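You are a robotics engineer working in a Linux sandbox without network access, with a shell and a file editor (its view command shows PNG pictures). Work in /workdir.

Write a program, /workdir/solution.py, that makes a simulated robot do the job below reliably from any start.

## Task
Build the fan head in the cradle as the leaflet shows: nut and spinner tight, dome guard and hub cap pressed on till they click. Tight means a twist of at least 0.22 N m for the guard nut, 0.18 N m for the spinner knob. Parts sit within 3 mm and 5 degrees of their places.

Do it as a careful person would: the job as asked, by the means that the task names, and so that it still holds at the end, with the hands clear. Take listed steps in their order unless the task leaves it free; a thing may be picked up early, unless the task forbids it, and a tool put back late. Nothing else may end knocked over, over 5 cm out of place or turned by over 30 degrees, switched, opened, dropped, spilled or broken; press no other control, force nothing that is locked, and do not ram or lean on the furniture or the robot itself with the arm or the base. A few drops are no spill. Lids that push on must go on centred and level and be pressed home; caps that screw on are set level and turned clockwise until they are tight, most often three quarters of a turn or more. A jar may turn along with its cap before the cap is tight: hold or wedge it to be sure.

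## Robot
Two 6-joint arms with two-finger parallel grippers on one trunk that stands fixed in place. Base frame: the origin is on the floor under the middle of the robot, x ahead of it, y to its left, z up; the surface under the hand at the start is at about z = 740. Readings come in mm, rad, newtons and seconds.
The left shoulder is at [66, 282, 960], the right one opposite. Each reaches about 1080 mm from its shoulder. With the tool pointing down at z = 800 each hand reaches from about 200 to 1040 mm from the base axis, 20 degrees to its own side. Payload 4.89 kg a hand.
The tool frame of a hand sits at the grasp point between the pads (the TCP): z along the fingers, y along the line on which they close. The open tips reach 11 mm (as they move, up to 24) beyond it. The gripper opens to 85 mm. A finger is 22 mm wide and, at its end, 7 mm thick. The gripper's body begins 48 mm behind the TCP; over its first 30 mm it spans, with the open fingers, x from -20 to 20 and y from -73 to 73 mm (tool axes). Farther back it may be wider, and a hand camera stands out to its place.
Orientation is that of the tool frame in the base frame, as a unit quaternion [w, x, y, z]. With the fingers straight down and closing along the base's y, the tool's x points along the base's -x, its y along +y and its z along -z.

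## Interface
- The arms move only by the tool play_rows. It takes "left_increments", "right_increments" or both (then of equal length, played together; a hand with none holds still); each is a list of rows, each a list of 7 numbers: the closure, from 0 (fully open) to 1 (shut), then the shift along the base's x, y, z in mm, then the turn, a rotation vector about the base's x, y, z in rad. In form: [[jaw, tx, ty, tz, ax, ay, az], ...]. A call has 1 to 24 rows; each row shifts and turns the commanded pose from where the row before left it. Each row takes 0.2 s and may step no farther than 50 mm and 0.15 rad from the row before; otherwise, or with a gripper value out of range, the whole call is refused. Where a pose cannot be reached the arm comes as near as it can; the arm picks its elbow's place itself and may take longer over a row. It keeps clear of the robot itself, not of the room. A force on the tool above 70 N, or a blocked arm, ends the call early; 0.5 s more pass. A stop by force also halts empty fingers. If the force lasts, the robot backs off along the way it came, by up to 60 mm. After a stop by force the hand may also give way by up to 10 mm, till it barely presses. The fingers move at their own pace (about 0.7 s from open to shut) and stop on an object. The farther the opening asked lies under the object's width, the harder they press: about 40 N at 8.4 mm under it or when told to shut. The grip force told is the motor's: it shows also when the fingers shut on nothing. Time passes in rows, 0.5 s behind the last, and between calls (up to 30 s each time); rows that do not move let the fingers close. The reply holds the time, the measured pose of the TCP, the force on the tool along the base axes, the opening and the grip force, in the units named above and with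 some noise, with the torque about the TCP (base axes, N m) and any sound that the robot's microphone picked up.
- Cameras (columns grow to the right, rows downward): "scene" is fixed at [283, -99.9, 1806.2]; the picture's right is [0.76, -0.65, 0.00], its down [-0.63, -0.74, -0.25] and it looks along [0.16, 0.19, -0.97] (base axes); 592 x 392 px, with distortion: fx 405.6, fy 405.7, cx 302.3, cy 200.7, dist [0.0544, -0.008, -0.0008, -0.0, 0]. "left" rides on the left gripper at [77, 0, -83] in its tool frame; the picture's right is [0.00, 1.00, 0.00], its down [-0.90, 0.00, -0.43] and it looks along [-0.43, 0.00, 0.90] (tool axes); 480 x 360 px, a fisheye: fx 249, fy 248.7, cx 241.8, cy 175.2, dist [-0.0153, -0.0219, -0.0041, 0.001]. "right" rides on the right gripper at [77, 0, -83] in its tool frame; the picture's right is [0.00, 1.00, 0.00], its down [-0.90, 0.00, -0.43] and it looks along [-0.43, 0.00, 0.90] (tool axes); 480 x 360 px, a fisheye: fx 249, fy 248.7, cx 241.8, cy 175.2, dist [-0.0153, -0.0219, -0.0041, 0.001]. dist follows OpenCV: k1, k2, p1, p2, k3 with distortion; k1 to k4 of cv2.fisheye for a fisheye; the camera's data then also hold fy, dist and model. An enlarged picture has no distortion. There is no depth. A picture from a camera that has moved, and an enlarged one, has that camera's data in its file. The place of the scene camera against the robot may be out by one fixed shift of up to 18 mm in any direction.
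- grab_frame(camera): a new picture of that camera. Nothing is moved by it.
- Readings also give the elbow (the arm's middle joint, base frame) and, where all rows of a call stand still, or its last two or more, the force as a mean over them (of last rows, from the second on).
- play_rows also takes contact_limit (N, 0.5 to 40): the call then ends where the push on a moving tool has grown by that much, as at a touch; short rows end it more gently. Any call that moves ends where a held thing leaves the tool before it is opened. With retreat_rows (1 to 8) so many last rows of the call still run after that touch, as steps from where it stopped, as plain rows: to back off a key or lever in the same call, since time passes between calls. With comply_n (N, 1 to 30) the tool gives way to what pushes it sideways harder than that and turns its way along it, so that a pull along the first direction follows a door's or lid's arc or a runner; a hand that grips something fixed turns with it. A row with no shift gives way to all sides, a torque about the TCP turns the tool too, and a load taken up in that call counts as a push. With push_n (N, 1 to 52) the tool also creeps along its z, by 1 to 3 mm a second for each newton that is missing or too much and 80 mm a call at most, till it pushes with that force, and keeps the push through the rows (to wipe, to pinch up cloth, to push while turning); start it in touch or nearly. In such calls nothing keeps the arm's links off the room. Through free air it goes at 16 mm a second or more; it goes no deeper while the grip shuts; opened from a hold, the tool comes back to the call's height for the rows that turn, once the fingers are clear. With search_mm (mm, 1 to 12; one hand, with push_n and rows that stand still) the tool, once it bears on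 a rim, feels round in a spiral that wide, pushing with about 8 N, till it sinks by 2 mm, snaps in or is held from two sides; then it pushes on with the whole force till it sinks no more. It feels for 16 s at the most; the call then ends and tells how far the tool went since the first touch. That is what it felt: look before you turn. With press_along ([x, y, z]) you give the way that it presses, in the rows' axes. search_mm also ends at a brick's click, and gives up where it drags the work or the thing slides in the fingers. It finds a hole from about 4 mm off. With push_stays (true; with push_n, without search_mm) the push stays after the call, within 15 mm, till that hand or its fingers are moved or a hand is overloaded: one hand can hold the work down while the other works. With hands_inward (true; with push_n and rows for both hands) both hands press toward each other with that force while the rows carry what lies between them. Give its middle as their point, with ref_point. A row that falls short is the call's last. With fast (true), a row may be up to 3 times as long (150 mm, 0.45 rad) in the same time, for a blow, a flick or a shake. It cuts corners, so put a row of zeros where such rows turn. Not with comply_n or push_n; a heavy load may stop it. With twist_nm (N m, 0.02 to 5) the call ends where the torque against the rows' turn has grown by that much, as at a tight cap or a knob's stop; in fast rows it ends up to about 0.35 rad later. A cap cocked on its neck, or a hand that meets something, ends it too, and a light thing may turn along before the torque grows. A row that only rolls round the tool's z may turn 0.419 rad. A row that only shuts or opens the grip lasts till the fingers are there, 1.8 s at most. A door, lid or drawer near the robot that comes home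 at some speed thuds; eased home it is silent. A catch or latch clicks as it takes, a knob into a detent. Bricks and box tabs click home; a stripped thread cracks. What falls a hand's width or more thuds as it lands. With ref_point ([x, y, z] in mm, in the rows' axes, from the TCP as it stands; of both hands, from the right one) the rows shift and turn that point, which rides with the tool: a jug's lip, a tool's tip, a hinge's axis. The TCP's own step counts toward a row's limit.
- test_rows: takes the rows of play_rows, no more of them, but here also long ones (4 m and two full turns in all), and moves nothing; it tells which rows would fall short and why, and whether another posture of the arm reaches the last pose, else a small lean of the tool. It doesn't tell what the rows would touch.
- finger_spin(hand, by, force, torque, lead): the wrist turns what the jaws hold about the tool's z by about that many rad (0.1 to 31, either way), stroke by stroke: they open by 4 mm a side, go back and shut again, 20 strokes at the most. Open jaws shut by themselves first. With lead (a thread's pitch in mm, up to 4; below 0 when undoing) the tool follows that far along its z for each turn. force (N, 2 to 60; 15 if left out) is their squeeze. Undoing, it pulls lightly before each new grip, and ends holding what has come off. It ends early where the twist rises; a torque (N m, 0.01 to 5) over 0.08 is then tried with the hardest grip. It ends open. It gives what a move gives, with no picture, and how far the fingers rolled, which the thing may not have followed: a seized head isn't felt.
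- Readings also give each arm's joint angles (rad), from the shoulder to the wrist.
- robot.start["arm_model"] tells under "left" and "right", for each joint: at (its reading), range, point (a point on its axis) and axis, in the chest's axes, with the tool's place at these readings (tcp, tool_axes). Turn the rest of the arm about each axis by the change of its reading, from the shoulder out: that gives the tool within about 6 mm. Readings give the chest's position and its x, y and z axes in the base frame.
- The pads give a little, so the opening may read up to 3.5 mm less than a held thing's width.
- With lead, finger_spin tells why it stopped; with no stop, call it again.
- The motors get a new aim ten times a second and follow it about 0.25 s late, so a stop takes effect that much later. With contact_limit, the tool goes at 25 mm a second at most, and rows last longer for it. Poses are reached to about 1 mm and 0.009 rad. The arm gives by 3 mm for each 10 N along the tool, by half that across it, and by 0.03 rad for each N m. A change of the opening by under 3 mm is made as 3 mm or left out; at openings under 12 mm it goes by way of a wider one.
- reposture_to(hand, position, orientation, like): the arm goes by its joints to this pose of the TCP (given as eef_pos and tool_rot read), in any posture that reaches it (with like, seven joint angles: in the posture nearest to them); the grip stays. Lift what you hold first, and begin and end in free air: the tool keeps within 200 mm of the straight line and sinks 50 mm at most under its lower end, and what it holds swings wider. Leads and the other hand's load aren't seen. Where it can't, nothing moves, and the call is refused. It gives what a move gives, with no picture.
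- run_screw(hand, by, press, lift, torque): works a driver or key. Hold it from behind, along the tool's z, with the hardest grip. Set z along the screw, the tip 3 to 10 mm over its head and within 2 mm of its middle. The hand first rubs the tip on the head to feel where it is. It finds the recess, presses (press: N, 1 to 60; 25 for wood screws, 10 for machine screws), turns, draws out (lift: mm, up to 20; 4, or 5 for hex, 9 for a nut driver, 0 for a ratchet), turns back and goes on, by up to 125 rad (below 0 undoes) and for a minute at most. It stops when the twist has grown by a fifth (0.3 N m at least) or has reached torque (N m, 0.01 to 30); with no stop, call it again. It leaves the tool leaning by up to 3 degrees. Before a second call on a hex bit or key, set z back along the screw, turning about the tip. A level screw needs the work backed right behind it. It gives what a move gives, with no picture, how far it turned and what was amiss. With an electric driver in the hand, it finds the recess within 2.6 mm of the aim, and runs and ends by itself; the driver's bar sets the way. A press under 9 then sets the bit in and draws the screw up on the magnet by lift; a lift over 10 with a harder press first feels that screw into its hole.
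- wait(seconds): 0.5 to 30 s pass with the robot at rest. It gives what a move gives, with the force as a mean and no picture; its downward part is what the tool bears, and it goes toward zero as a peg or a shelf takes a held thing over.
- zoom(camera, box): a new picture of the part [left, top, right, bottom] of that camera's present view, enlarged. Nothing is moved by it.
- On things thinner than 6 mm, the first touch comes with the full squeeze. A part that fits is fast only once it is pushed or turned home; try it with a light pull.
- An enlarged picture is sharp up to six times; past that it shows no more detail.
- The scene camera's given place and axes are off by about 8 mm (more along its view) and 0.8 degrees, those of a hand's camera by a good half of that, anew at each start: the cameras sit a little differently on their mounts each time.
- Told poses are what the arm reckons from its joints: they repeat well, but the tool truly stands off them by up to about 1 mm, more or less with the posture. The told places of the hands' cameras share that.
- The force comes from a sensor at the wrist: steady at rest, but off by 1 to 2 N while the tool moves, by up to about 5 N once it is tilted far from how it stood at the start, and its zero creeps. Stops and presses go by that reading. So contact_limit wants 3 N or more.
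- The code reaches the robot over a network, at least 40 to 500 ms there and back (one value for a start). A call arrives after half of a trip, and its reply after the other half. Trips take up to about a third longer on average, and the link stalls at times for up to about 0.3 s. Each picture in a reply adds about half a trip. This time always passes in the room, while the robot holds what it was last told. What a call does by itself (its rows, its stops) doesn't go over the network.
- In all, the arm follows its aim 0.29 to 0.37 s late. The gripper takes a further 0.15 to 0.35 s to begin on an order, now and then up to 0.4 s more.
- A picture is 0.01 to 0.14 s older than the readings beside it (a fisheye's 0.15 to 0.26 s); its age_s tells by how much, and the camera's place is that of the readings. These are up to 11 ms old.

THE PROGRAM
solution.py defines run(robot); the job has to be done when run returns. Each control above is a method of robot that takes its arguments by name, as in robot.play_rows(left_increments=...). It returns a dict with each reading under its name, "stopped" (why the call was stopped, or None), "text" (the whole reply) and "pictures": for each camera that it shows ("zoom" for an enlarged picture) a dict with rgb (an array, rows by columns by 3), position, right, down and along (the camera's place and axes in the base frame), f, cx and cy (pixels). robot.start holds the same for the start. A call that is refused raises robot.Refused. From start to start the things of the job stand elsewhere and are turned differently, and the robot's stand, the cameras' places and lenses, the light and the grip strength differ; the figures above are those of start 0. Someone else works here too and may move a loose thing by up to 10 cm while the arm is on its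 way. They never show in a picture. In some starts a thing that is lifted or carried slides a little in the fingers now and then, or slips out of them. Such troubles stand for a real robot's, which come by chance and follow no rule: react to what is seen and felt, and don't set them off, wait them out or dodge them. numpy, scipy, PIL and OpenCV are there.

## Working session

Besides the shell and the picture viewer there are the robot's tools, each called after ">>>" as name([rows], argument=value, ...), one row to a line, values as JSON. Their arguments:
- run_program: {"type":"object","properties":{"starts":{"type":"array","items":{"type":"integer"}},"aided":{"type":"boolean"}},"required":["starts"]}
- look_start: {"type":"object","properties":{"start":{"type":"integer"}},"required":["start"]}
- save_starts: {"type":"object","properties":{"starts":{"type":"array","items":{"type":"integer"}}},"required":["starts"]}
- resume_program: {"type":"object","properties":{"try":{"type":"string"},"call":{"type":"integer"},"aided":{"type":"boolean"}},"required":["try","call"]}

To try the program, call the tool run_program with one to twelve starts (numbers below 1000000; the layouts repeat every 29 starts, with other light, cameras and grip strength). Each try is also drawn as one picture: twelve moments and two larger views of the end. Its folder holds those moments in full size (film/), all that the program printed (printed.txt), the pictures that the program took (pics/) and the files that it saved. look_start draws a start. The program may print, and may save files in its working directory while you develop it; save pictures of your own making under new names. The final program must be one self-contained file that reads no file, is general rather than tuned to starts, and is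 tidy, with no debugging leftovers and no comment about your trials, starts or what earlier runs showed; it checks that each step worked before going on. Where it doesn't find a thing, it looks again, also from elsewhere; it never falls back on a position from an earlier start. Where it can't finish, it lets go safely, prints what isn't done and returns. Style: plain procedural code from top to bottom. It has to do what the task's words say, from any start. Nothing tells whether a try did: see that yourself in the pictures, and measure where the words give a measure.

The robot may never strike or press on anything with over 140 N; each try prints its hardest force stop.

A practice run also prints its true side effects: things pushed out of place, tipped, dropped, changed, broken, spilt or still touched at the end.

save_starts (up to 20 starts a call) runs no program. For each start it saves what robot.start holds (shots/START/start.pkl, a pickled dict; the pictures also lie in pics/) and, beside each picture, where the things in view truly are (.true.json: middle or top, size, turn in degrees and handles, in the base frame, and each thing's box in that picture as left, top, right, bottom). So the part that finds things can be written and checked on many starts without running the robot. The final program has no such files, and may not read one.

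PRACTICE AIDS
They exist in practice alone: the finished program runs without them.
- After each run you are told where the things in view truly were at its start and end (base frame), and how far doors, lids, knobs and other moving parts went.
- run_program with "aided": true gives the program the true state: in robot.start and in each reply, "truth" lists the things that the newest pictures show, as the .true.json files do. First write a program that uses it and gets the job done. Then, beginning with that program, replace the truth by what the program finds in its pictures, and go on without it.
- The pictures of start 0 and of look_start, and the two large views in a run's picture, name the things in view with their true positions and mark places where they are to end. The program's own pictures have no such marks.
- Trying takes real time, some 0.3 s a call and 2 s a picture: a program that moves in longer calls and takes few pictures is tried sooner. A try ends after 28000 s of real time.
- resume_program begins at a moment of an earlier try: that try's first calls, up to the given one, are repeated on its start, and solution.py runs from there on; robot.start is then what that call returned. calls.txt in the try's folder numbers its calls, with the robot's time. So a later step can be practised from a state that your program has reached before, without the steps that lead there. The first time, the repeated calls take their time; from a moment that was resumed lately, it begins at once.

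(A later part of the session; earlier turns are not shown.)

View /workdir/dev/m1.png

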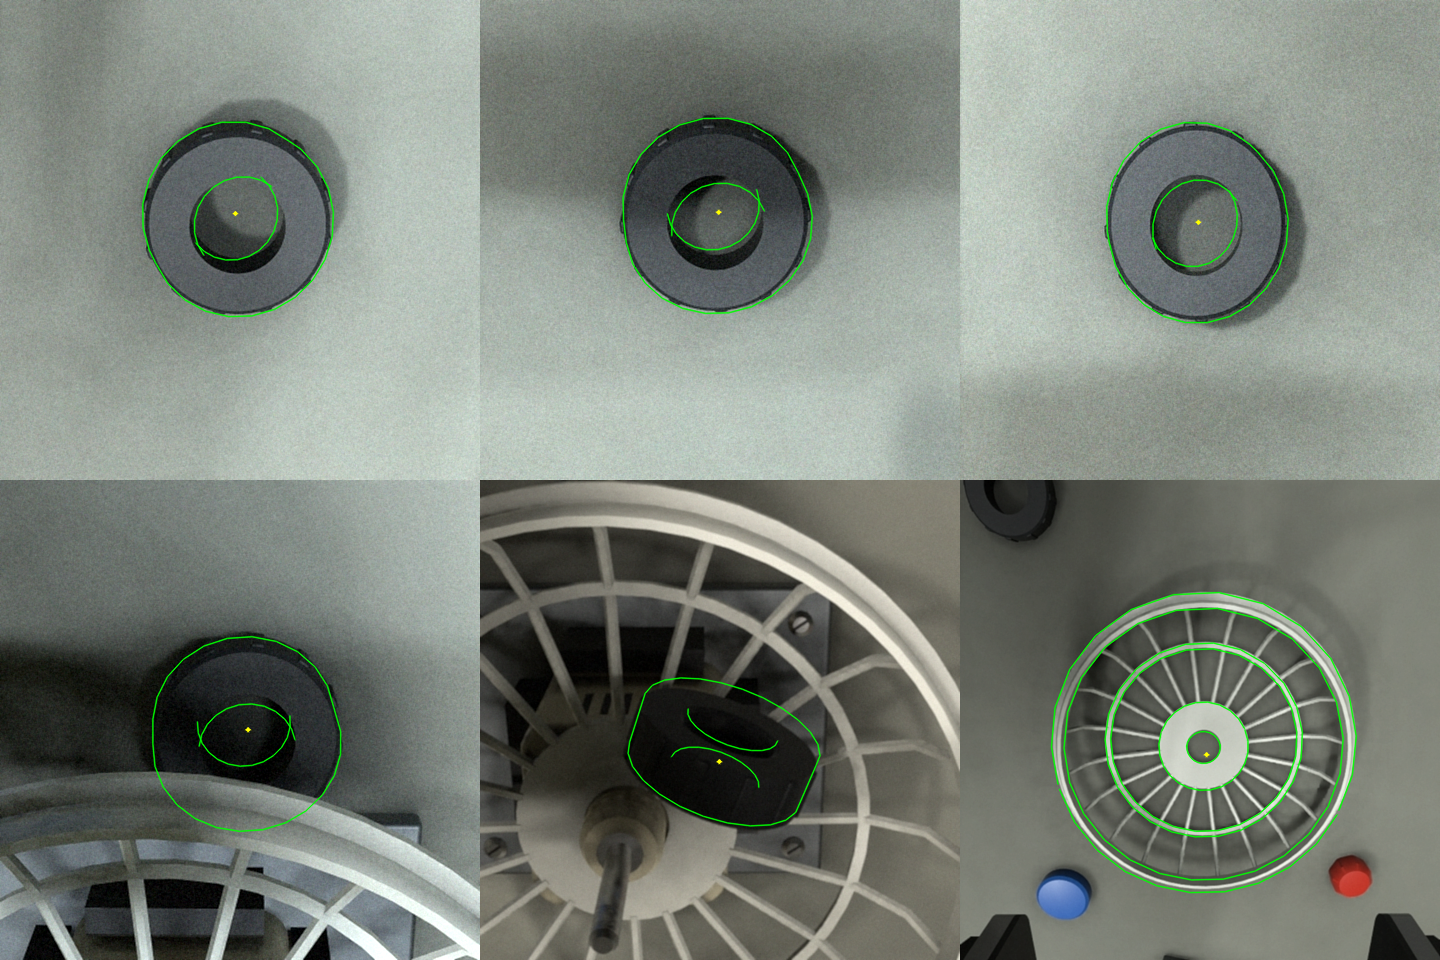

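```bash
cd /workdir; ls src dev; wc -l src/*; cat build.sh; cat src/a_vision.py
```

```text
dev:
e1.py
e10.py
e11.py
e12.py
e13.py
e14.py
e15.py
e2.py
e3.py
e4.py
e5.py
e6.py
e7.py
e8.py
e9.py
g1.py
g2.py
g3.py
geo.py
layouts.py
ld.sh
lg.sh
lib0.py
m1.png
m2.png
m3.png
mont.py
ortho_scene.py
par.pkl
pf.py
pick2.py
src_v1
src_v2
t1.py
t2.py
t3.py
t_grasp.py
t_leaf.py
tools.py
truths.py
v1.py
v10.py
v11.py
v12.py
v13.py
v14.py
v15.py
v16.py
v2.py
v20.py
v21.py
v22.py
v23.py
v24.py
v25.py
v3.py
v4.py
v5.py
v6.py
v7.py
v8.py
v9.py
x_cap.py
x_drop.py
x_push.py

src:
a_tumble.py
a_vision.py
b_robot.py
c_job.py
z_dev.py
  135 src/a_tumble.py
  244 src/a_vision.py
  139 src/b_robot.py
  622 src/c_job.py
   77 src/z_dev.py
 1217 total
#!/bin/bash
cd /workdir
if [ "$1" = final ]; then cat src/a_vision.py src/a_tumble.py src/b_robot.py src/c_job.py | grep -v '#DEV$' > solution.py
else cat src/a_vision.py src/a_tumble.py src/b_robot.py src/c_job.py src/z_dev.py $2 > solution.py; fi
python3 -m py_compile solution.py && wc -l solution.py
"""Builds the fan head in its cradle, in the leaflet's order.

The hand cameras find the cradle and the parts by their outlines; the cradle also serves to
calibrate each camera. Every part is measured in the hand, lowered by touch, screwed or pressed
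home where it has to be, and checked in a picture. Lengths are in mm, angles in rad.
"""
import cv2
import numpy as np
from scipy.spatial.transform import Rotation

TABLE = 740.0
UP = np.array([0.0, 0.0, 1.0])


# ---------------------------------------------------------------- outlines of the parts

def rot(vector):
    return Rotation.from_rotvec(vector).as_matrix()


def about_z(angle):
    return rot([0, 0, angle])


def elements(base, out, near, far):
    """Edge elements in a part's frame (z from its foot), five vectors each: where the edge shows
    when its wall faces the camera, where it shows when the wall faces away, the direction out of
    the part, the wall's normal and the edge's direction. near and far are (distance along out, height)."""
    base, out = np.broadcast_arrays(np.array(base, float), np.array(out, float))
    (a, low), (b, high) = near, far or near
    wall = (high - low) * out + (a - b) * UP
    return np.stack([base + a * out + low * UP, base + b * out + high * UP, out, wall, np.cross(UP, out)], axis=1)


def ring(count, near, far=None, hole=False):
    angle = (np.arange(count) + 0.5) * 2 * np.pi / count
    out = np.stack([np.cos(angle), np.sin(angle), 0 * angle], axis=1)
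    if hole:
        return elements([0, 0, 0], -out, (-near[0], near[1]), far and (-far[0], far[1]))
    return elements([0, 0, 0], out, near, far)


def side(count, half, near, far=None, hole=False):
    base = np.outer(np.linspace(-half, half, count), [0, 1, 0])
    if hole:
        return elements(base, [-1, 0, 0], (-near[0], near[1]), far and (-far[0], far[1]))
    return elements(base, [1, 0, 0], near, far)


def fourfold(*pieces):
    return np.vstack([piece @ about_z(k * np.pi / 2).T for k in range(4) for piece in pieces])


def blade():
    angle = np.radians(np.arange(-135, 136, 15))[:, None]
    radius = np.interp(abs(angle), np.radians(np.arange(0, 136, 15)), [24.6, 25.1, 25.5, 24.7, 24.8, 26.1, 26.7, 26.3, 25, 24.3])
    out = np.hstack([np.cos(angle), np.sin(angle), 0 * angle])
    return elements([41, 0, 9.7] + radius * out + (7.1 * np.sin(angle) - 1.85 * np.sin(2 * angle)) * UP, out, (0, -1), (0, 1))


def vents():
    """The five black slots in a side of the motor; they show only from the front."""
    edges = [((y + s * 1.05, z), (-s, 0)) for y in range(-10, 11, 5) for s in (-1, 1) for z in (34, 39.5, 45)]
    edges += [((y, 39.4 + s * 8.3), (0, -s)) for y in range(-10, 11, 5) for s in (-1, 1)] * 2
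    return np.array([[(25, *at), (np.nan,) * 3, (0, *out), (1, 0, -0.15), (0, -out[1], out[0])] for at, out in edges])


# Per thing: the picture channel in which it stands out, whether its yaw shows, and its outline.
LOOKS = {
    'cradle': ('black', True, fourfold(side(10, 16, (33.9, 8), (33.9, 32)), side(10, 16, (25.6, 8), (25.6, 28), hole=True))),
    'motor': ('light', True, fourfold(side(12, 17, (24.85, 53)))),
    'held motor': ('light', True, fourfold(vents(), side(8, 16, (24.85, 53)), side(8, 16, (25, 1.2), (24.85, 53)))),
    'bowl guard': ('light', False, np.vstack([ring(40, (27.05, 2.5)), ring(24, (10.2, 2.5), hole=True),
                                              ring(24, (59.5, 3.4)), ring(24, (56.3, 3.4), hole=True),
                                              ring(30, (83.6, 29), (80, 38.3)), ring(30, (76.7, 38.3), hole=True)])),
    'guard nut': ('dark', False, np.vstack([ring(60, (20.4, 0), (20, 11.5)), ring(20, (10.3, 0), (10.3, 12.2), hole=True)])),
    'impeller': ('blue', True, fourfold(blade())),
    'spinner knob': ('red', False, ring(48, (13.05, 0), (13.05, 12))),
    'dome guard': ('light', False, np.vstack([ring(40, (21.8, 50)), ring(30, (51.4, 39.3)), ring(30, (48.1, 39.3), hole=True),
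                                              ring(30, (83.8, 11.1)), ring(30, (80.1, 11.1), hole=True)])),
    'hub cap': ('blue', False, ring(60, (18, 0), (18, 10.3))),
}
ON_TABLE = {'motor': 'bright', 'guard nut': 'grey'}


# ---------------------------------------------------------------- finding outlines in pictures

def prepare(shot, mount):
    """A picture with its camera's pose corrected by mount, and the channels made from it."""
    u, _, vt = np.linalg.svd(np.array([shot['right'], shot['down'], shot['along']], float).T)
    rgb = cv2.GaussianBlur(np.asarray(shot['rgb'], np.float32), (0, 0), 0.8)
    r, g, b = (c - np.median(c) for c in np.log(rgb + 12).transpose(2, 0, 1))
    light, tint = (r + g + b) / 3, b - (r + g) / 2
    gaudy = cv2.dilate(np.uint8((light > 0.33) | (abs(tint) > 0.25) | (abs(r - g) > 0.15)), np.ones((5, 5)))
    pic = {'eye': np.array(shot['position'], float), 'axes': u @ vt, 'f': float(shot['f']),
           'centre': np.array([shot['cx'], shot['cy']], float), 'rgb': rgb,
           'light': light / 0.1, 'dark': -light / 0.1, 'black': -light / 0.3, 'bright': np.maximum(light, 0) / 0.2,
           'grey': np.where(gaudy, np.float32('nan'), (2 * tint - light) / 0.12),
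           'slate': np.where((abs(tint) > 0.25) | (abs(r - g) > 0.15), np.float32('nan'), (2 * tint - light) / 0.25),
           'ruddy': np.where(b - g > 0.3, np.float32('nan'), (r - g) / 0.3),
           'red': (r - g) / 0.3, 'blue': (b - r) / 0.3}
    return remount(pic, mount)


def remount(pic, change):
    return dict(pic, eye=pic['eye'] + pic['axes'] @ change[:3], axes=pic['axes'] @ rot(change[3:]))


def project(pic, points):
    seen = (points - pic['eye']) @ pic['axes']
    return seen[..., :2] / seen[..., 2:] * pic['f'] + pic['centre']


def sample(image, columns, rows):
    return cv2.remap(image, np.float32(columns), np.float32(rows), cv2.INTER_LINEAR, borderValue=(np.nan,) * 3)


def finger_reach(opening):
    """How far the finger tips stand beyond the TCP at an opening."""
    return np.sqrt(57.15 ** 2 - (opening / 2 - 5.5) ** 2) - 32.9


def in_view(pic, points):
    """Which points lie in the picture and not behind the fingers."""
    pixels = project(pic, points)
    clear = ((pixels > 3) & (pixels < np.array(pic['rgb'].shape[1::-1]) - 4)).all(axis=1)
    tcp, axes, opening = pic['tool']
    eye, points = (pic['eye'] - tcp) @ axes, (points - tcp) @ axes
    for x in (11, 0, -11):
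        _, y, z = (eye + (points - eye) * ((x - eye[0]) / np.minimum(points[:, :1] - eye[0], -1e-6))).T
        back, beside = finger_reach(opening) + 1 - z, abs(y) - opening / 2
        clear &= ~((points[:, 0] < x + 2) & (back > 0) & (beside > -1) & (beside < 14 + 0.75 * back))
    return clear


def match(pic, channel, outline, places, turn, gap):
    """For each of the places, the share of the outline that the picture shows there."""
    near, far, out, wall, _ = np.float32(outline @ turn.T @ pic['axes']).transpose(1, 0, 2)
    scores = []
    for block in np.array_split(np.float32((places - pic['eye']) @ pic['axes']), len(places) // 500 + 1):
        facing = block @ wall.T + (near * wall).sum(axis=1) < 0
        seen = [block[:, k, None] + np.where(facing, near[:, k], far[:, k]) for k in range(3)]
        sides = []
        for step in (-gap * out, gap * out):
            scale = pic['f'] / (seen[2] + step[:, 2])
            sides.append(sample(pic[channel], *((seen[k] + step[:, k]) * scale + float(pic['centre'][k]) for k in range(2))))
        scores.append(np.nan_to_num(np.tanh(sides[0] - sides[1])).mean(axis=1))
    return np.concatenate(scores)


def grid(reach, step, axes=((1, 0, 0), (0, 1, 0))):
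    ticks = np.arange(-reach, reach + step / 2, step)
    return np.stack(np.meshgrid(ticks, ticks), axis=-1).reshape(-1, 2) @ np.array(axes, float)


def best_near(pic, name, place, yaw):
    """The best (score, place, yaw) of a standing thing within a few mm and degrees of a guess."""
    channel, has_yaw, outline = LOOKS[name]
    places = place + grid(4, 0.8)
    tries = [(match(pic, ON_TABLE.get(name, channel), outline, places, about_z(a), 1.6), a)
             for a in yaw + np.radians(np.arange(-8, 9, 2) if has_yaw else [0])]
    scores, yaw = max(tries, key=lambda t: t[0].max())
    return scores.max(), places[scores.argmax()], yaw


def candidates(pic, name, places, count=3):
    """The likeliest of the places for a standing thing, as (score, place, yaw), best first."""
    channel, has_yaw, outline = LOOKS[name]
    places = places[in_view(pic, places)]
    if len(places) == 0:
        return []
    yaws = np.radians(np.arange(0, 90, 10) if has_yaw else [0])
    scores = np.array([match(pic, ON_TABLE.get(name, channel), outline, places, about_z(yaw), 2.5) for yaw in yaws])
    found = []
    for _ in range(count):
        k, i = np.unravel_index(scores.argmax(), scores.shape)
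        scores[:, np.linalg.norm(places - places[i], axis=1) < 12] = -1
        found.append(best_near(pic, name, places[i], yaws[k]))
    return sorted(found, key=lambda f: -f[0])


def showing(pic, outline, place, turn):
    """The points of an outline as the camera sees it, in the thing's frame."""
    near, far, _, wall, _ = outline.transpose(1, 0, 2)
    return np.where((((pic['eye'] - place) @ turn - near) * wall).sum(axis=1, keepdims=True) > 0, near, far)


def trace(pic, name, place, turn, window):
    """The picture's edges within a window across the outline: the outline's points, the edges'
    pixels, their normals scaled to mm, and how many points were in view."""
    channel, _, outline = LOOKS[name]
    own = showing(pic, outline, place, turn)
    visible = in_view(pic, place + own @ turn.T)
    if not visible.any():
        return own[:0], np.zeros((0, 2)), np.zeros((0, 2)), 0
    own, out, way = own[visible], outline[visible, 2], outline[visible, 4]
    points = place + own @ turn.T
    pixels = project(pic, points)
    along = project(pic, points + 0.1 * way @ turn.T) - pixels
    along /= np.linalg.norm(along, axis=1, keepdims=True)
    across = along[:, ::-1] * [1, -1]
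    across *= np.sign(((project(pic, points + 0.1 * out @ turn.T) - pixels) * across).sum(axis=1, keepdims=True))
    scale = pic['f'] / np.linalg.norm(place - pic['eye'])
    half = int(max(5, 2 * window * scale))
    ticks = np.arange(-half - 2, half + 3) / 2
    lines = [(pixels + k * along)[:, None] + across[:, None] * ticks[:, None] for k in (-1.5, 0, 1.5)]
    colour, level = (sum(sample(pic[c], at[..., 0], at[..., 1]) for at in lines) / 3 for c in ('rgb', channel))
    slope = np.nan_to_num(np.linalg.norm(colour[:, 2:] - colour[:, :-2], axis=2))
    left, middle, right = slope[:, :-2], slope[:, 1:-1], slope[:, 2:]
    peak = (middle >= left) & (middle > right) & (middle > 1.5) & (level[:, 4:] < level[:, :-4])
    merit = peak * np.sqrt(middle) * np.exp(-0.5 * (ticks[2:-2] / (0.35 * half)) ** 2)
    best = np.arange(len(own)), merit.argmax(axis=1)
    bend = np.minimum(left[best] - 2 * middle[best] + right[best], -1e-6)
    offset = ticks[2:-2][best[1]] + 0.25 * (left[best] - right[best]) / bend
    good = peak[best]
    return own[good], (pixels + across * offset[:, None])[good], across[good] / scale, len(own)


def refine(pics, name, place, turn, slack, basis=np.eye(3), windows=(2.5, 1.5, 0.8)):
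    """Fits a thing's pose to the edges in the pictures. slack holds how far the guess may be off:
    shifts along and turns about the basis' axes and, if given, six errors of the camera's mount.
    Returns the place, the turn, the share of the outline that fits and the mount's errors."""
    slack = np.pad(np.array(slack, float), (0, 12 - len(slack)))

    def unpack(x):
        x = x * slack
        return place + basis @ x[:3], rot(basis @ x[3:6]) @ turn, [remount(pic, x[6:]) for pic in pics]

    def misfit(x):
        at, turned, views = unpack(x)
        return np.concatenate([((project(view, at + own @ turned.T) - pixels) * normals).sum(axis=1)
                               for view, (own, pixels, normals, _) in zip(views, traces)])

    x = np.zeros(12)
    for window in windows:
        at, turned, views = unpack(x)
        traces = [trace(view, name, at, turned, window) for view in views]
        for _ in range(5):
            errors = misfit(x)
            slopes = np.stack([(misfit(x + 1e-3 * e) - errors) / 1e-3 for e in np.eye(12)], axis=1)
            weighted = slopes.T / (1 + (errors / (0.3 * window)) ** 2) / 0.5 ** 2
            x = x - np.linalg.solve(weighted @ slopes + np.eye(12), weighted @ errors + x)
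    share = (abs(misfit(x)) < 0.6).sum() / max(20, sum(t[3] for t in traces))
    return *unpack(x)[:2], share, x[6:] * slack[6:]
```

```bash
cd /workdir; cat src/a_tumble.py; cat src/b_robot.py
```

```text
# ---------------------------------------------------------------- finding a part that lies anyhow

def circle(radius, count=24):
    angle = np.arange(count) * 2 * np.pi / count
    return radius * np.stack([np.cos(angle), np.sin(angle), 0 * angle], axis=1)


def creases(starts, ends, left, right):
    """Edges of a body, four vectors each: the middle, the way and the normals of the faces to the left and right."""
    return np.stack(np.broadcast_arrays((starts + ends) / 2, ends - starts, left, right), axis=-2).reshape(-1, 4, 3)


def lathe(*profile, shape=circle(1), flanks=0):
    """The edges of a body whose cross-section runs anticlockwise through these (radius, height).
    The section's first sides, as many as flanks, also show as upright edges."""
    rings = np.array([radius * shape + height * UP for radius, height in profile])
    ahead, above = np.roll(rings, -1, axis=1), np.roll(rings, -1, axis=0)
    faces = np.cross(np.roll(shape, -1, axis=0) - shape, above - rings)
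    faces /= np.linalg.norm(faces, axis=2, keepdims=True)
    edges = np.vstack([creases(rings, ahead, faces, np.roll(faces, 1, axis=0)),
                       creases(*(a[:flanks] for a in (rings, above, np.roll(faces, 1, axis=1), faces)))])
    return edges[edges[:, 1].any(axis=1) & ((edges[:, 2] * edges[:, 3]).sum(axis=1) < 0.999)]


def wire(inner, outer, low, high):
    return lathe((outer, low), (outer, high), (inner, high), (inner, low))


def patch(corners, face, back=(0, 0, 0)):
    """The outline of a spot on a face, which runs clockwise if the spot is dark; with a back, of a thin sheet."""
    return creases(corners, np.roll(corners, -1, axis=0), face, back)


def motor_body():
    square = fourfold(np.array([[1, y, 0] for y in np.linspace(-0.86, 0.86, 5)]))
    slots = [patch(np.array([[25, y - 1, 31], [25, y - 1, 48], [25, y + 1, 48], [25, y + 1, 31]]), (1, 0, 0))[::2] for y in range(-10, 11, 5)]
    return np.vstack([lathe(*((25, z) for z in np.linspace(0, 54, 5)), (0, 54), (0, 0), shape=square, flanks=4), fourfold(*slots)])


# Per part: the picture channel in which it stands out however it lies, the height and radius of its
# core, which shows as a blob from every side, and its edges.
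BODIES = {
    'motor': ('light', 28, 25, motor_body()),
    'bowl guard': ('light', 1.5, 22, np.vstack([wire(10.2, 27, 0, 2.5), wire(56.5, 59.3, 0.5, 3.2), lathe((83.6, 29), (80, 38.3), (76.7, 38.3), (76.7, 29))])),
    'guard nut': ('slate', 6.2, 17, lathe((20.1, 0), (20.1, 6), (20.1, 12.4), (10.3, 12.4), (10.3, 0), flanks=2)),
    'impeller': ('blue', 12, 40, fourfold(patch(blade()[:, :2].mean(axis=1), (0, -0.27, 0.96), (0, 0.27, -0.96))[:-1])),
    'spinner knob': ('ruddy', 7.5, 12, np.vstack([lathe((13, 0), (13, 6), (13, 12), (10.2, 16), (0, 16), (0, 0), flanks=3), patch(circle(3.1, 8), -UP)])),
    'dome guard': ('light', 50, 18, np.vstack([wire(0, 21.8, 46, 51), wire(48.3, 51.2, 36.3, 39.1), wire(80.1, 83.8, 0, 11.1)])),
    'hub cap': ('blue', 6, 15, np.vstack([lathe((18, 0), (18, 5), (18, 10.3), (16.5, 12), (0, 12), (0, 0), flanks=2), patch(circle(5, 8), -UP)])),
}


def unhidden(pic, name, wires):
    """The picture with the part's channel as 'seen': the fingers are blanked, and wires up to that thick painted over."""
    rows, columns = np.mgrid[:pic['rgb'].shape[0], :pic['rgb'].shape[1]]
    rays = np.dstack([(np.dstack([columns, rows]) - pic['centre']) / pic['f'], np.ones(rows.shape)]).reshape(-1, 3)
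    clear, level = in_view(pic, pic['eye'] + 400 * rays @ pic['axes'].T).reshape(rows.shape), pic[BODIES[name][0]]
    if wires:
        level = cv2.morphologyEx(np.nan_to_num(level), cv2.MORPH_CLOSE, cv2.getStructuringElement(cv2.MORPH_ELLIPSE, (wires, wires))) + 0 * level
    return dict(pic, seen=np.where(clear, level, np.float32('nan')))


def blobs(pics, name, points, count):
    """Those of the points in space at which the pictures best agree on a blob like the part's core."""
    radius, levels = BODIES[name][2], []
    for pic in pics:
        size = radius * pic['f'] / np.linalg.norm(points.mean(axis=0) - pic['eye'])
        level = cv2.GaussianBlur(np.tanh(np.nan_to_num(pic['seen']) / 6), (0, 0), size / 2.5)
        around = np.sort([np.roll(level, shift[:2].astype(int), (0, 1)) for shift in circle(1.8 * size, 10)], axis=0)
        level = level - around[-3] + 0 * pic['seen']
        levels.append(np.concatenate([sample(level, *project(pic, block).T[:, None])[0] for block in np.array_split(points, len(points) // 30000 + 1)]))
    levels = np.sort(levels, axis=0)
    merit = np.nan_to_num(levels[0] / 2 + levels[1] + np.fmax(levels[1], levels[2]) / 2, nan=-9)
    found = []
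    for _ in range(count):
        found.append(points[merit.argmax()])
        merit[np.linalg.norm((points - found[-1]) * [1, 1, 0.6], axis=1) < min(radius, 20)] = -9
    return found


def agreement(pics, name, cores, turns, gap):
    """For each pose of a part's core, how well the pictures show the edges that it would have there."""
    _, height, _, body = BODIES[name]
    middle, way, left, right = np.einsum('nij,mkj->kinm', np.float32(turns), np.float32(body - np.outer([height, 0, 0, 0], UP)), optimize=True)
    middle = middle + np.float32(cores.T[..., None])
    shown, expected = 0, 1e-6
    for pic in pics:
        ray = middle - np.float32(pic['eye'])[:, None, None]
        levels = [((face * ray).sum(axis=0) < 0) * (0.3 + np.maximum(face[2], 0) if name == 'motor' else np.float32(1)) for face in (left, right)]
        seen, step = (np.tensordot(np.float32(pic['axes'].T), v, 1) for v in (ray, way))
        pixels = seen[:2] / seen[2]
        along = step[:2] - pixels * step[2]
        length = np.hypot(*along) + 1e-6
        across = np.stack([along[1], -along[0]]) * ((gap / seen[2] + 0.8 / pic['f']) / length)
        sides = [sample(pic['seen'], *((pixels + s * across) * pic['f'] + np.float32(pic['centre'])[:, None, None])) for s in (1, -1)]
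        weights = (levels[0] - levels[1]) * np.sqrt(length)
        shown = shown + (weights * np.nan_to_num(np.tanh(sides[0] - sides[1]))).sum(axis=1)
        expected = expected + abs(weights).sum(axis=1)
    return shown / expected - 0.03 * np.maximum(TABLE - gap - middle[2].min(axis=1), 0)


def anneal(pics, name, core, turns, spreads):
    """Improves guesses of a part's pose by ever smaller random changes; gives the best as (score, core, turn)."""
    chance, size = np.random.default_rng(0), np.linalg.norm(BODIES[name][3][:, 0] - BODIES[name][1] * UP, axis=1).mean()
    cores = core + 0 * turns[:, 0]
    for spread in spreads:
        scores = agreement(pics, name, cores, turns, 0.3 + 0.35 * spread)
        order = np.argsort(-scores)
        best = scores[order[0]], cores[order[0]], turns[order[0]]
        parents = np.resize(order[:15], 300)
        noise = chance.normal(size=(2, len(parents), 3)) * spread * np.linspace(0, 1, len(parents))[:, None]
        cores, turns = cores[parents] + noise[0] * [1, 1, 1.5], rot(noise[1] * 1.5 / size) @ turns[parents]
    return best


def locate(pics, name, points, guess=None):
    """The likeliest poses of a part, however it lies, as (score, core, turn), best first: with its
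    core near any of many points, or, given a guess of its turn, near one point."""
    pics = [unhidden(pic, name, 7 * (guess is None and name in ('guard nut', 'spinner knob', 'hub cap'))) for pic in pics]
    turns = Rotation.random(1500, 0).as_matrix()
    if name not in ('motor', 'spinner knob', 'hub cap'):
        turns[turns[:, 2, 2] < 0, :, 1:] *= -1
    if guess is not None:
        starts = [(points, few) for few in np.split(turns, 6) + [guess[None]]]
    elif name == 'motor':
        starts = [(core - 24 * UP, few) for core in blobs(pics, name, points, 12) for few in np.split(turns, 5)]
    else:
        starts = [(core, turns) for core in blobs(pics, name, points, 20)]
    found = sorted((anneal(pics, name, *start, (8, 7, 6, 5, 4, 3, 2)) for start in starts), key=lambda f: -f[0])[:8]
    if name in ('spinner knob', 'hub cap'):
        found += [(score, core, turn * [1, -1, -1]) for score, core, turn in found]
    found = sorted((anneal(pics, name, core, turn[None], (5, 4, 3, 3, 2, 2, 1.5, 1, 1, 0.7, 0.7)) for _, core, turn in found), key=lambda f: -f[0])
    return [f for k, f in enumerate(found) if all(np.linalg.norm(f[1] - better[1]) > 20 for better in found[:k])]


# ---------------------------------------------------------------- moving and looking

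DOWN = np.diag([-1.0, 1.0, -1.0])
CAMERA = np.array([77.0, 0.0, -83.0])
CAMERA_AXES = np.array([[0, 1, 0], [-0.903, 0, -0.429], [-0.429, 0, 0.903]]).T
PARK = {'left': (400, 480, 1090), 'right': (400, -480, 1090)}

# The state of the run. A pose is (x, y, z, lean about x, lean about y, yaw) of a tool pointing down.
robot = None
reading, sounds = {}, []
aim, jaw, mount, axis, places = {}, {}, {}, {}, {}


def orientation(pose):
    return rot([pose[3], pose[4], 0]) @ about_z(pose[5]) @ DOWN


def pose_of(position, axes, near_yaw):
    lean = np.cross(axes[:, 2], UP)
    lean *= 1 / np.sinc(np.arccos(np.clip(-axes[2, 2], -1, 1)) / np.pi)
    level = rot(-lean) @ axes @ DOWN
    yaw = np.arctan2(level[1, 0], level[0, 0])
    return np.array([*position, *lean[:2], near_yaw + (yaw - near_yaw + np.pi) % (2 * np.pi) - np.pi])


def upright(x, y, z, yaw=0.0):
    return np.array([x, y, z, 0, 0, yaw], float)


def measured(hand):
    w, x, y, z = reading[hand + '_tool_rot']
    joints = reading[hand + '_joint angles']
    wound = (joints[-1] - joints[0]) * (1 if hand == 'left' else -1)
    return pose_of(reading[hand + '_eef_pos'], Rotation.from_quat([x, y, z, w]).as_matrix(), wound)


def width(hand):
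    return reading[hand + '_grip_width']


def call(control, **arguments):
    reading.clear()
    reading.update(getattr(robot, control)(**arguments))
    sounds.append(reading.get('heard') or '')
    log(control, arguments)  #DEV


def closure(opening):
    return float(np.clip(1 - opening / 85, 0, 1))


def rows_along(hand, poses):
    return [[jaw[hand], *map(float, b[:3] - a[:3]),
             *map(float, Rotation.from_matrix(orientation(b) @ orientation(a).T).as_rotvec())]
            for a, b in zip(poses, poses[1:])]


def move(hand, pose, step=40.0, **options):
    """Takes the tool to a pose in a straight line; tells whether it got there."""
    start = aim[hand]
    change = pose - start
    count = int(max(np.linalg.norm(change[:3]) / step, np.linalg.norm(change[3:]) / 0.13)) + 1
    rows = rows_along(hand, list(np.linspace(start, pose, count + 1)) + [pose] * (0 if options else 2))
    for first in range(0, len(rows), 24):
        call('play_rows', **{hand + '_increments': rows[first:first + 24]}, **options)
        if reading['stopped'] or 'out of reach' in reading['text']:
            break
    error = measured(hand) - pose
    arrived = not reading['stopped'] and np.linalg.norm(error[:3]) < 3 and np.linalg.norm(error[3:]) < 0.03
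    aim[hand] = pose + (0.3 if arrived else 1) * error
    return arrived


def rise(hand, z):
    """Goes straight up, also past the stop that comes when the fingers leave a thing."""
    pose = np.array([*aim[hand][:2], z, *aim[hand][3:]])
    for _ in range(2):
        if aim[hand][2] < z - 3:
            move(hand, pose)


def lower(hand, pose, step=2.5):
    """Goes down slowly; stops at a light touch and then tells False."""
    return move(hand, pose, step, contact_limit=4)


def grip(hand, opening):
    jaw[hand] = closure(opening)
    call('play_rows', **{hand + '_increments': [[jaw[hand], 0, 0, 0, 0, 0, 0]]})


def push(hand, force, **options):
    call('play_rows', **{hand + '_increments': [[jaw[hand], 0, 0, 0, 0, 0, 0]] * 8}, push_n=force, **options)
    aim[hand] = measured(hand)


def reachable(hand, *poses):
    reply = robot.test_rows(**{hand + '_increments': rows_along(hand, [aim[hand], *poses])})
    'short' in reply['text'] and note('test', reply['text'][:200])  #DEV
    return 'in reach' in reply['text'] and 'short' not in reply['text']


def park(hand):
    if np.linalg.norm(aim[hand][:3] - PARK[hand]) > 10:
        rise(hand, PARK[hand][2])
        if not (move(hand, upright(*PARK[hand])) or move(hand, upright(*PARK[hand]))):
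            raise RuntimeError(f'the {hand} arm could not be taken out of the way')


def travel(hand, pose):
    """Takes the empty hand to a pose, over everything on the table, with the other arm out of the way."""
    for other in PARK:
        if other != hand:
            park(other)
    height = max(pose[2], TABLE + 200 + 70 * max(np.hypot(*pose[3:5]), np.hypot(*aim[hand][3:5])))
    rise(hand, height)
    move(hand, np.array([*pose[:2], max(height, min(aim[hand][2], height + 100)), *pose[3:]]))
    return move(hand, pose)


def look(hand, point=None, radius=0):
    """An enlarged picture of what lies within a radius of a point, or of all in front of the fingers."""
    lens = robot.start['pictures'][hand]
    rows, columns = lens['rgb'].shape[:2]
    pose = measured(hand)
    centre, half = np.array([lens['cx'], 120.0]), 120.0
    if point is not None:
        ray = ((point - pose[:3]) @ orientation(pose) - CAMERA) @ CAMERA_AXES
        across = np.hypot(*ray[:2]) + 1e-9
        centre = [lens['cx'], lens['cy']] + ray[:2] / across * np.arctan2(across, ray[2]) * lens['f']
        half = np.clip(np.arctan(radius / np.linalg.norm(ray)) * lens['f'], 45, 130)
    centre = np.clip(centre, half, [columns - half, rows - half])
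    box = [int(v) for v in (*(centre - half), *(centre + half))]
    shot = robot.zoom(camera=hand, box=box)['pictures']['zoom']
    pic = dict(prepare(shot, mount[hand]), tool=(pose[:3], orientation(pose), width(hand)))
    keep(hand, shot, pic)  #DEV
    return pic
```

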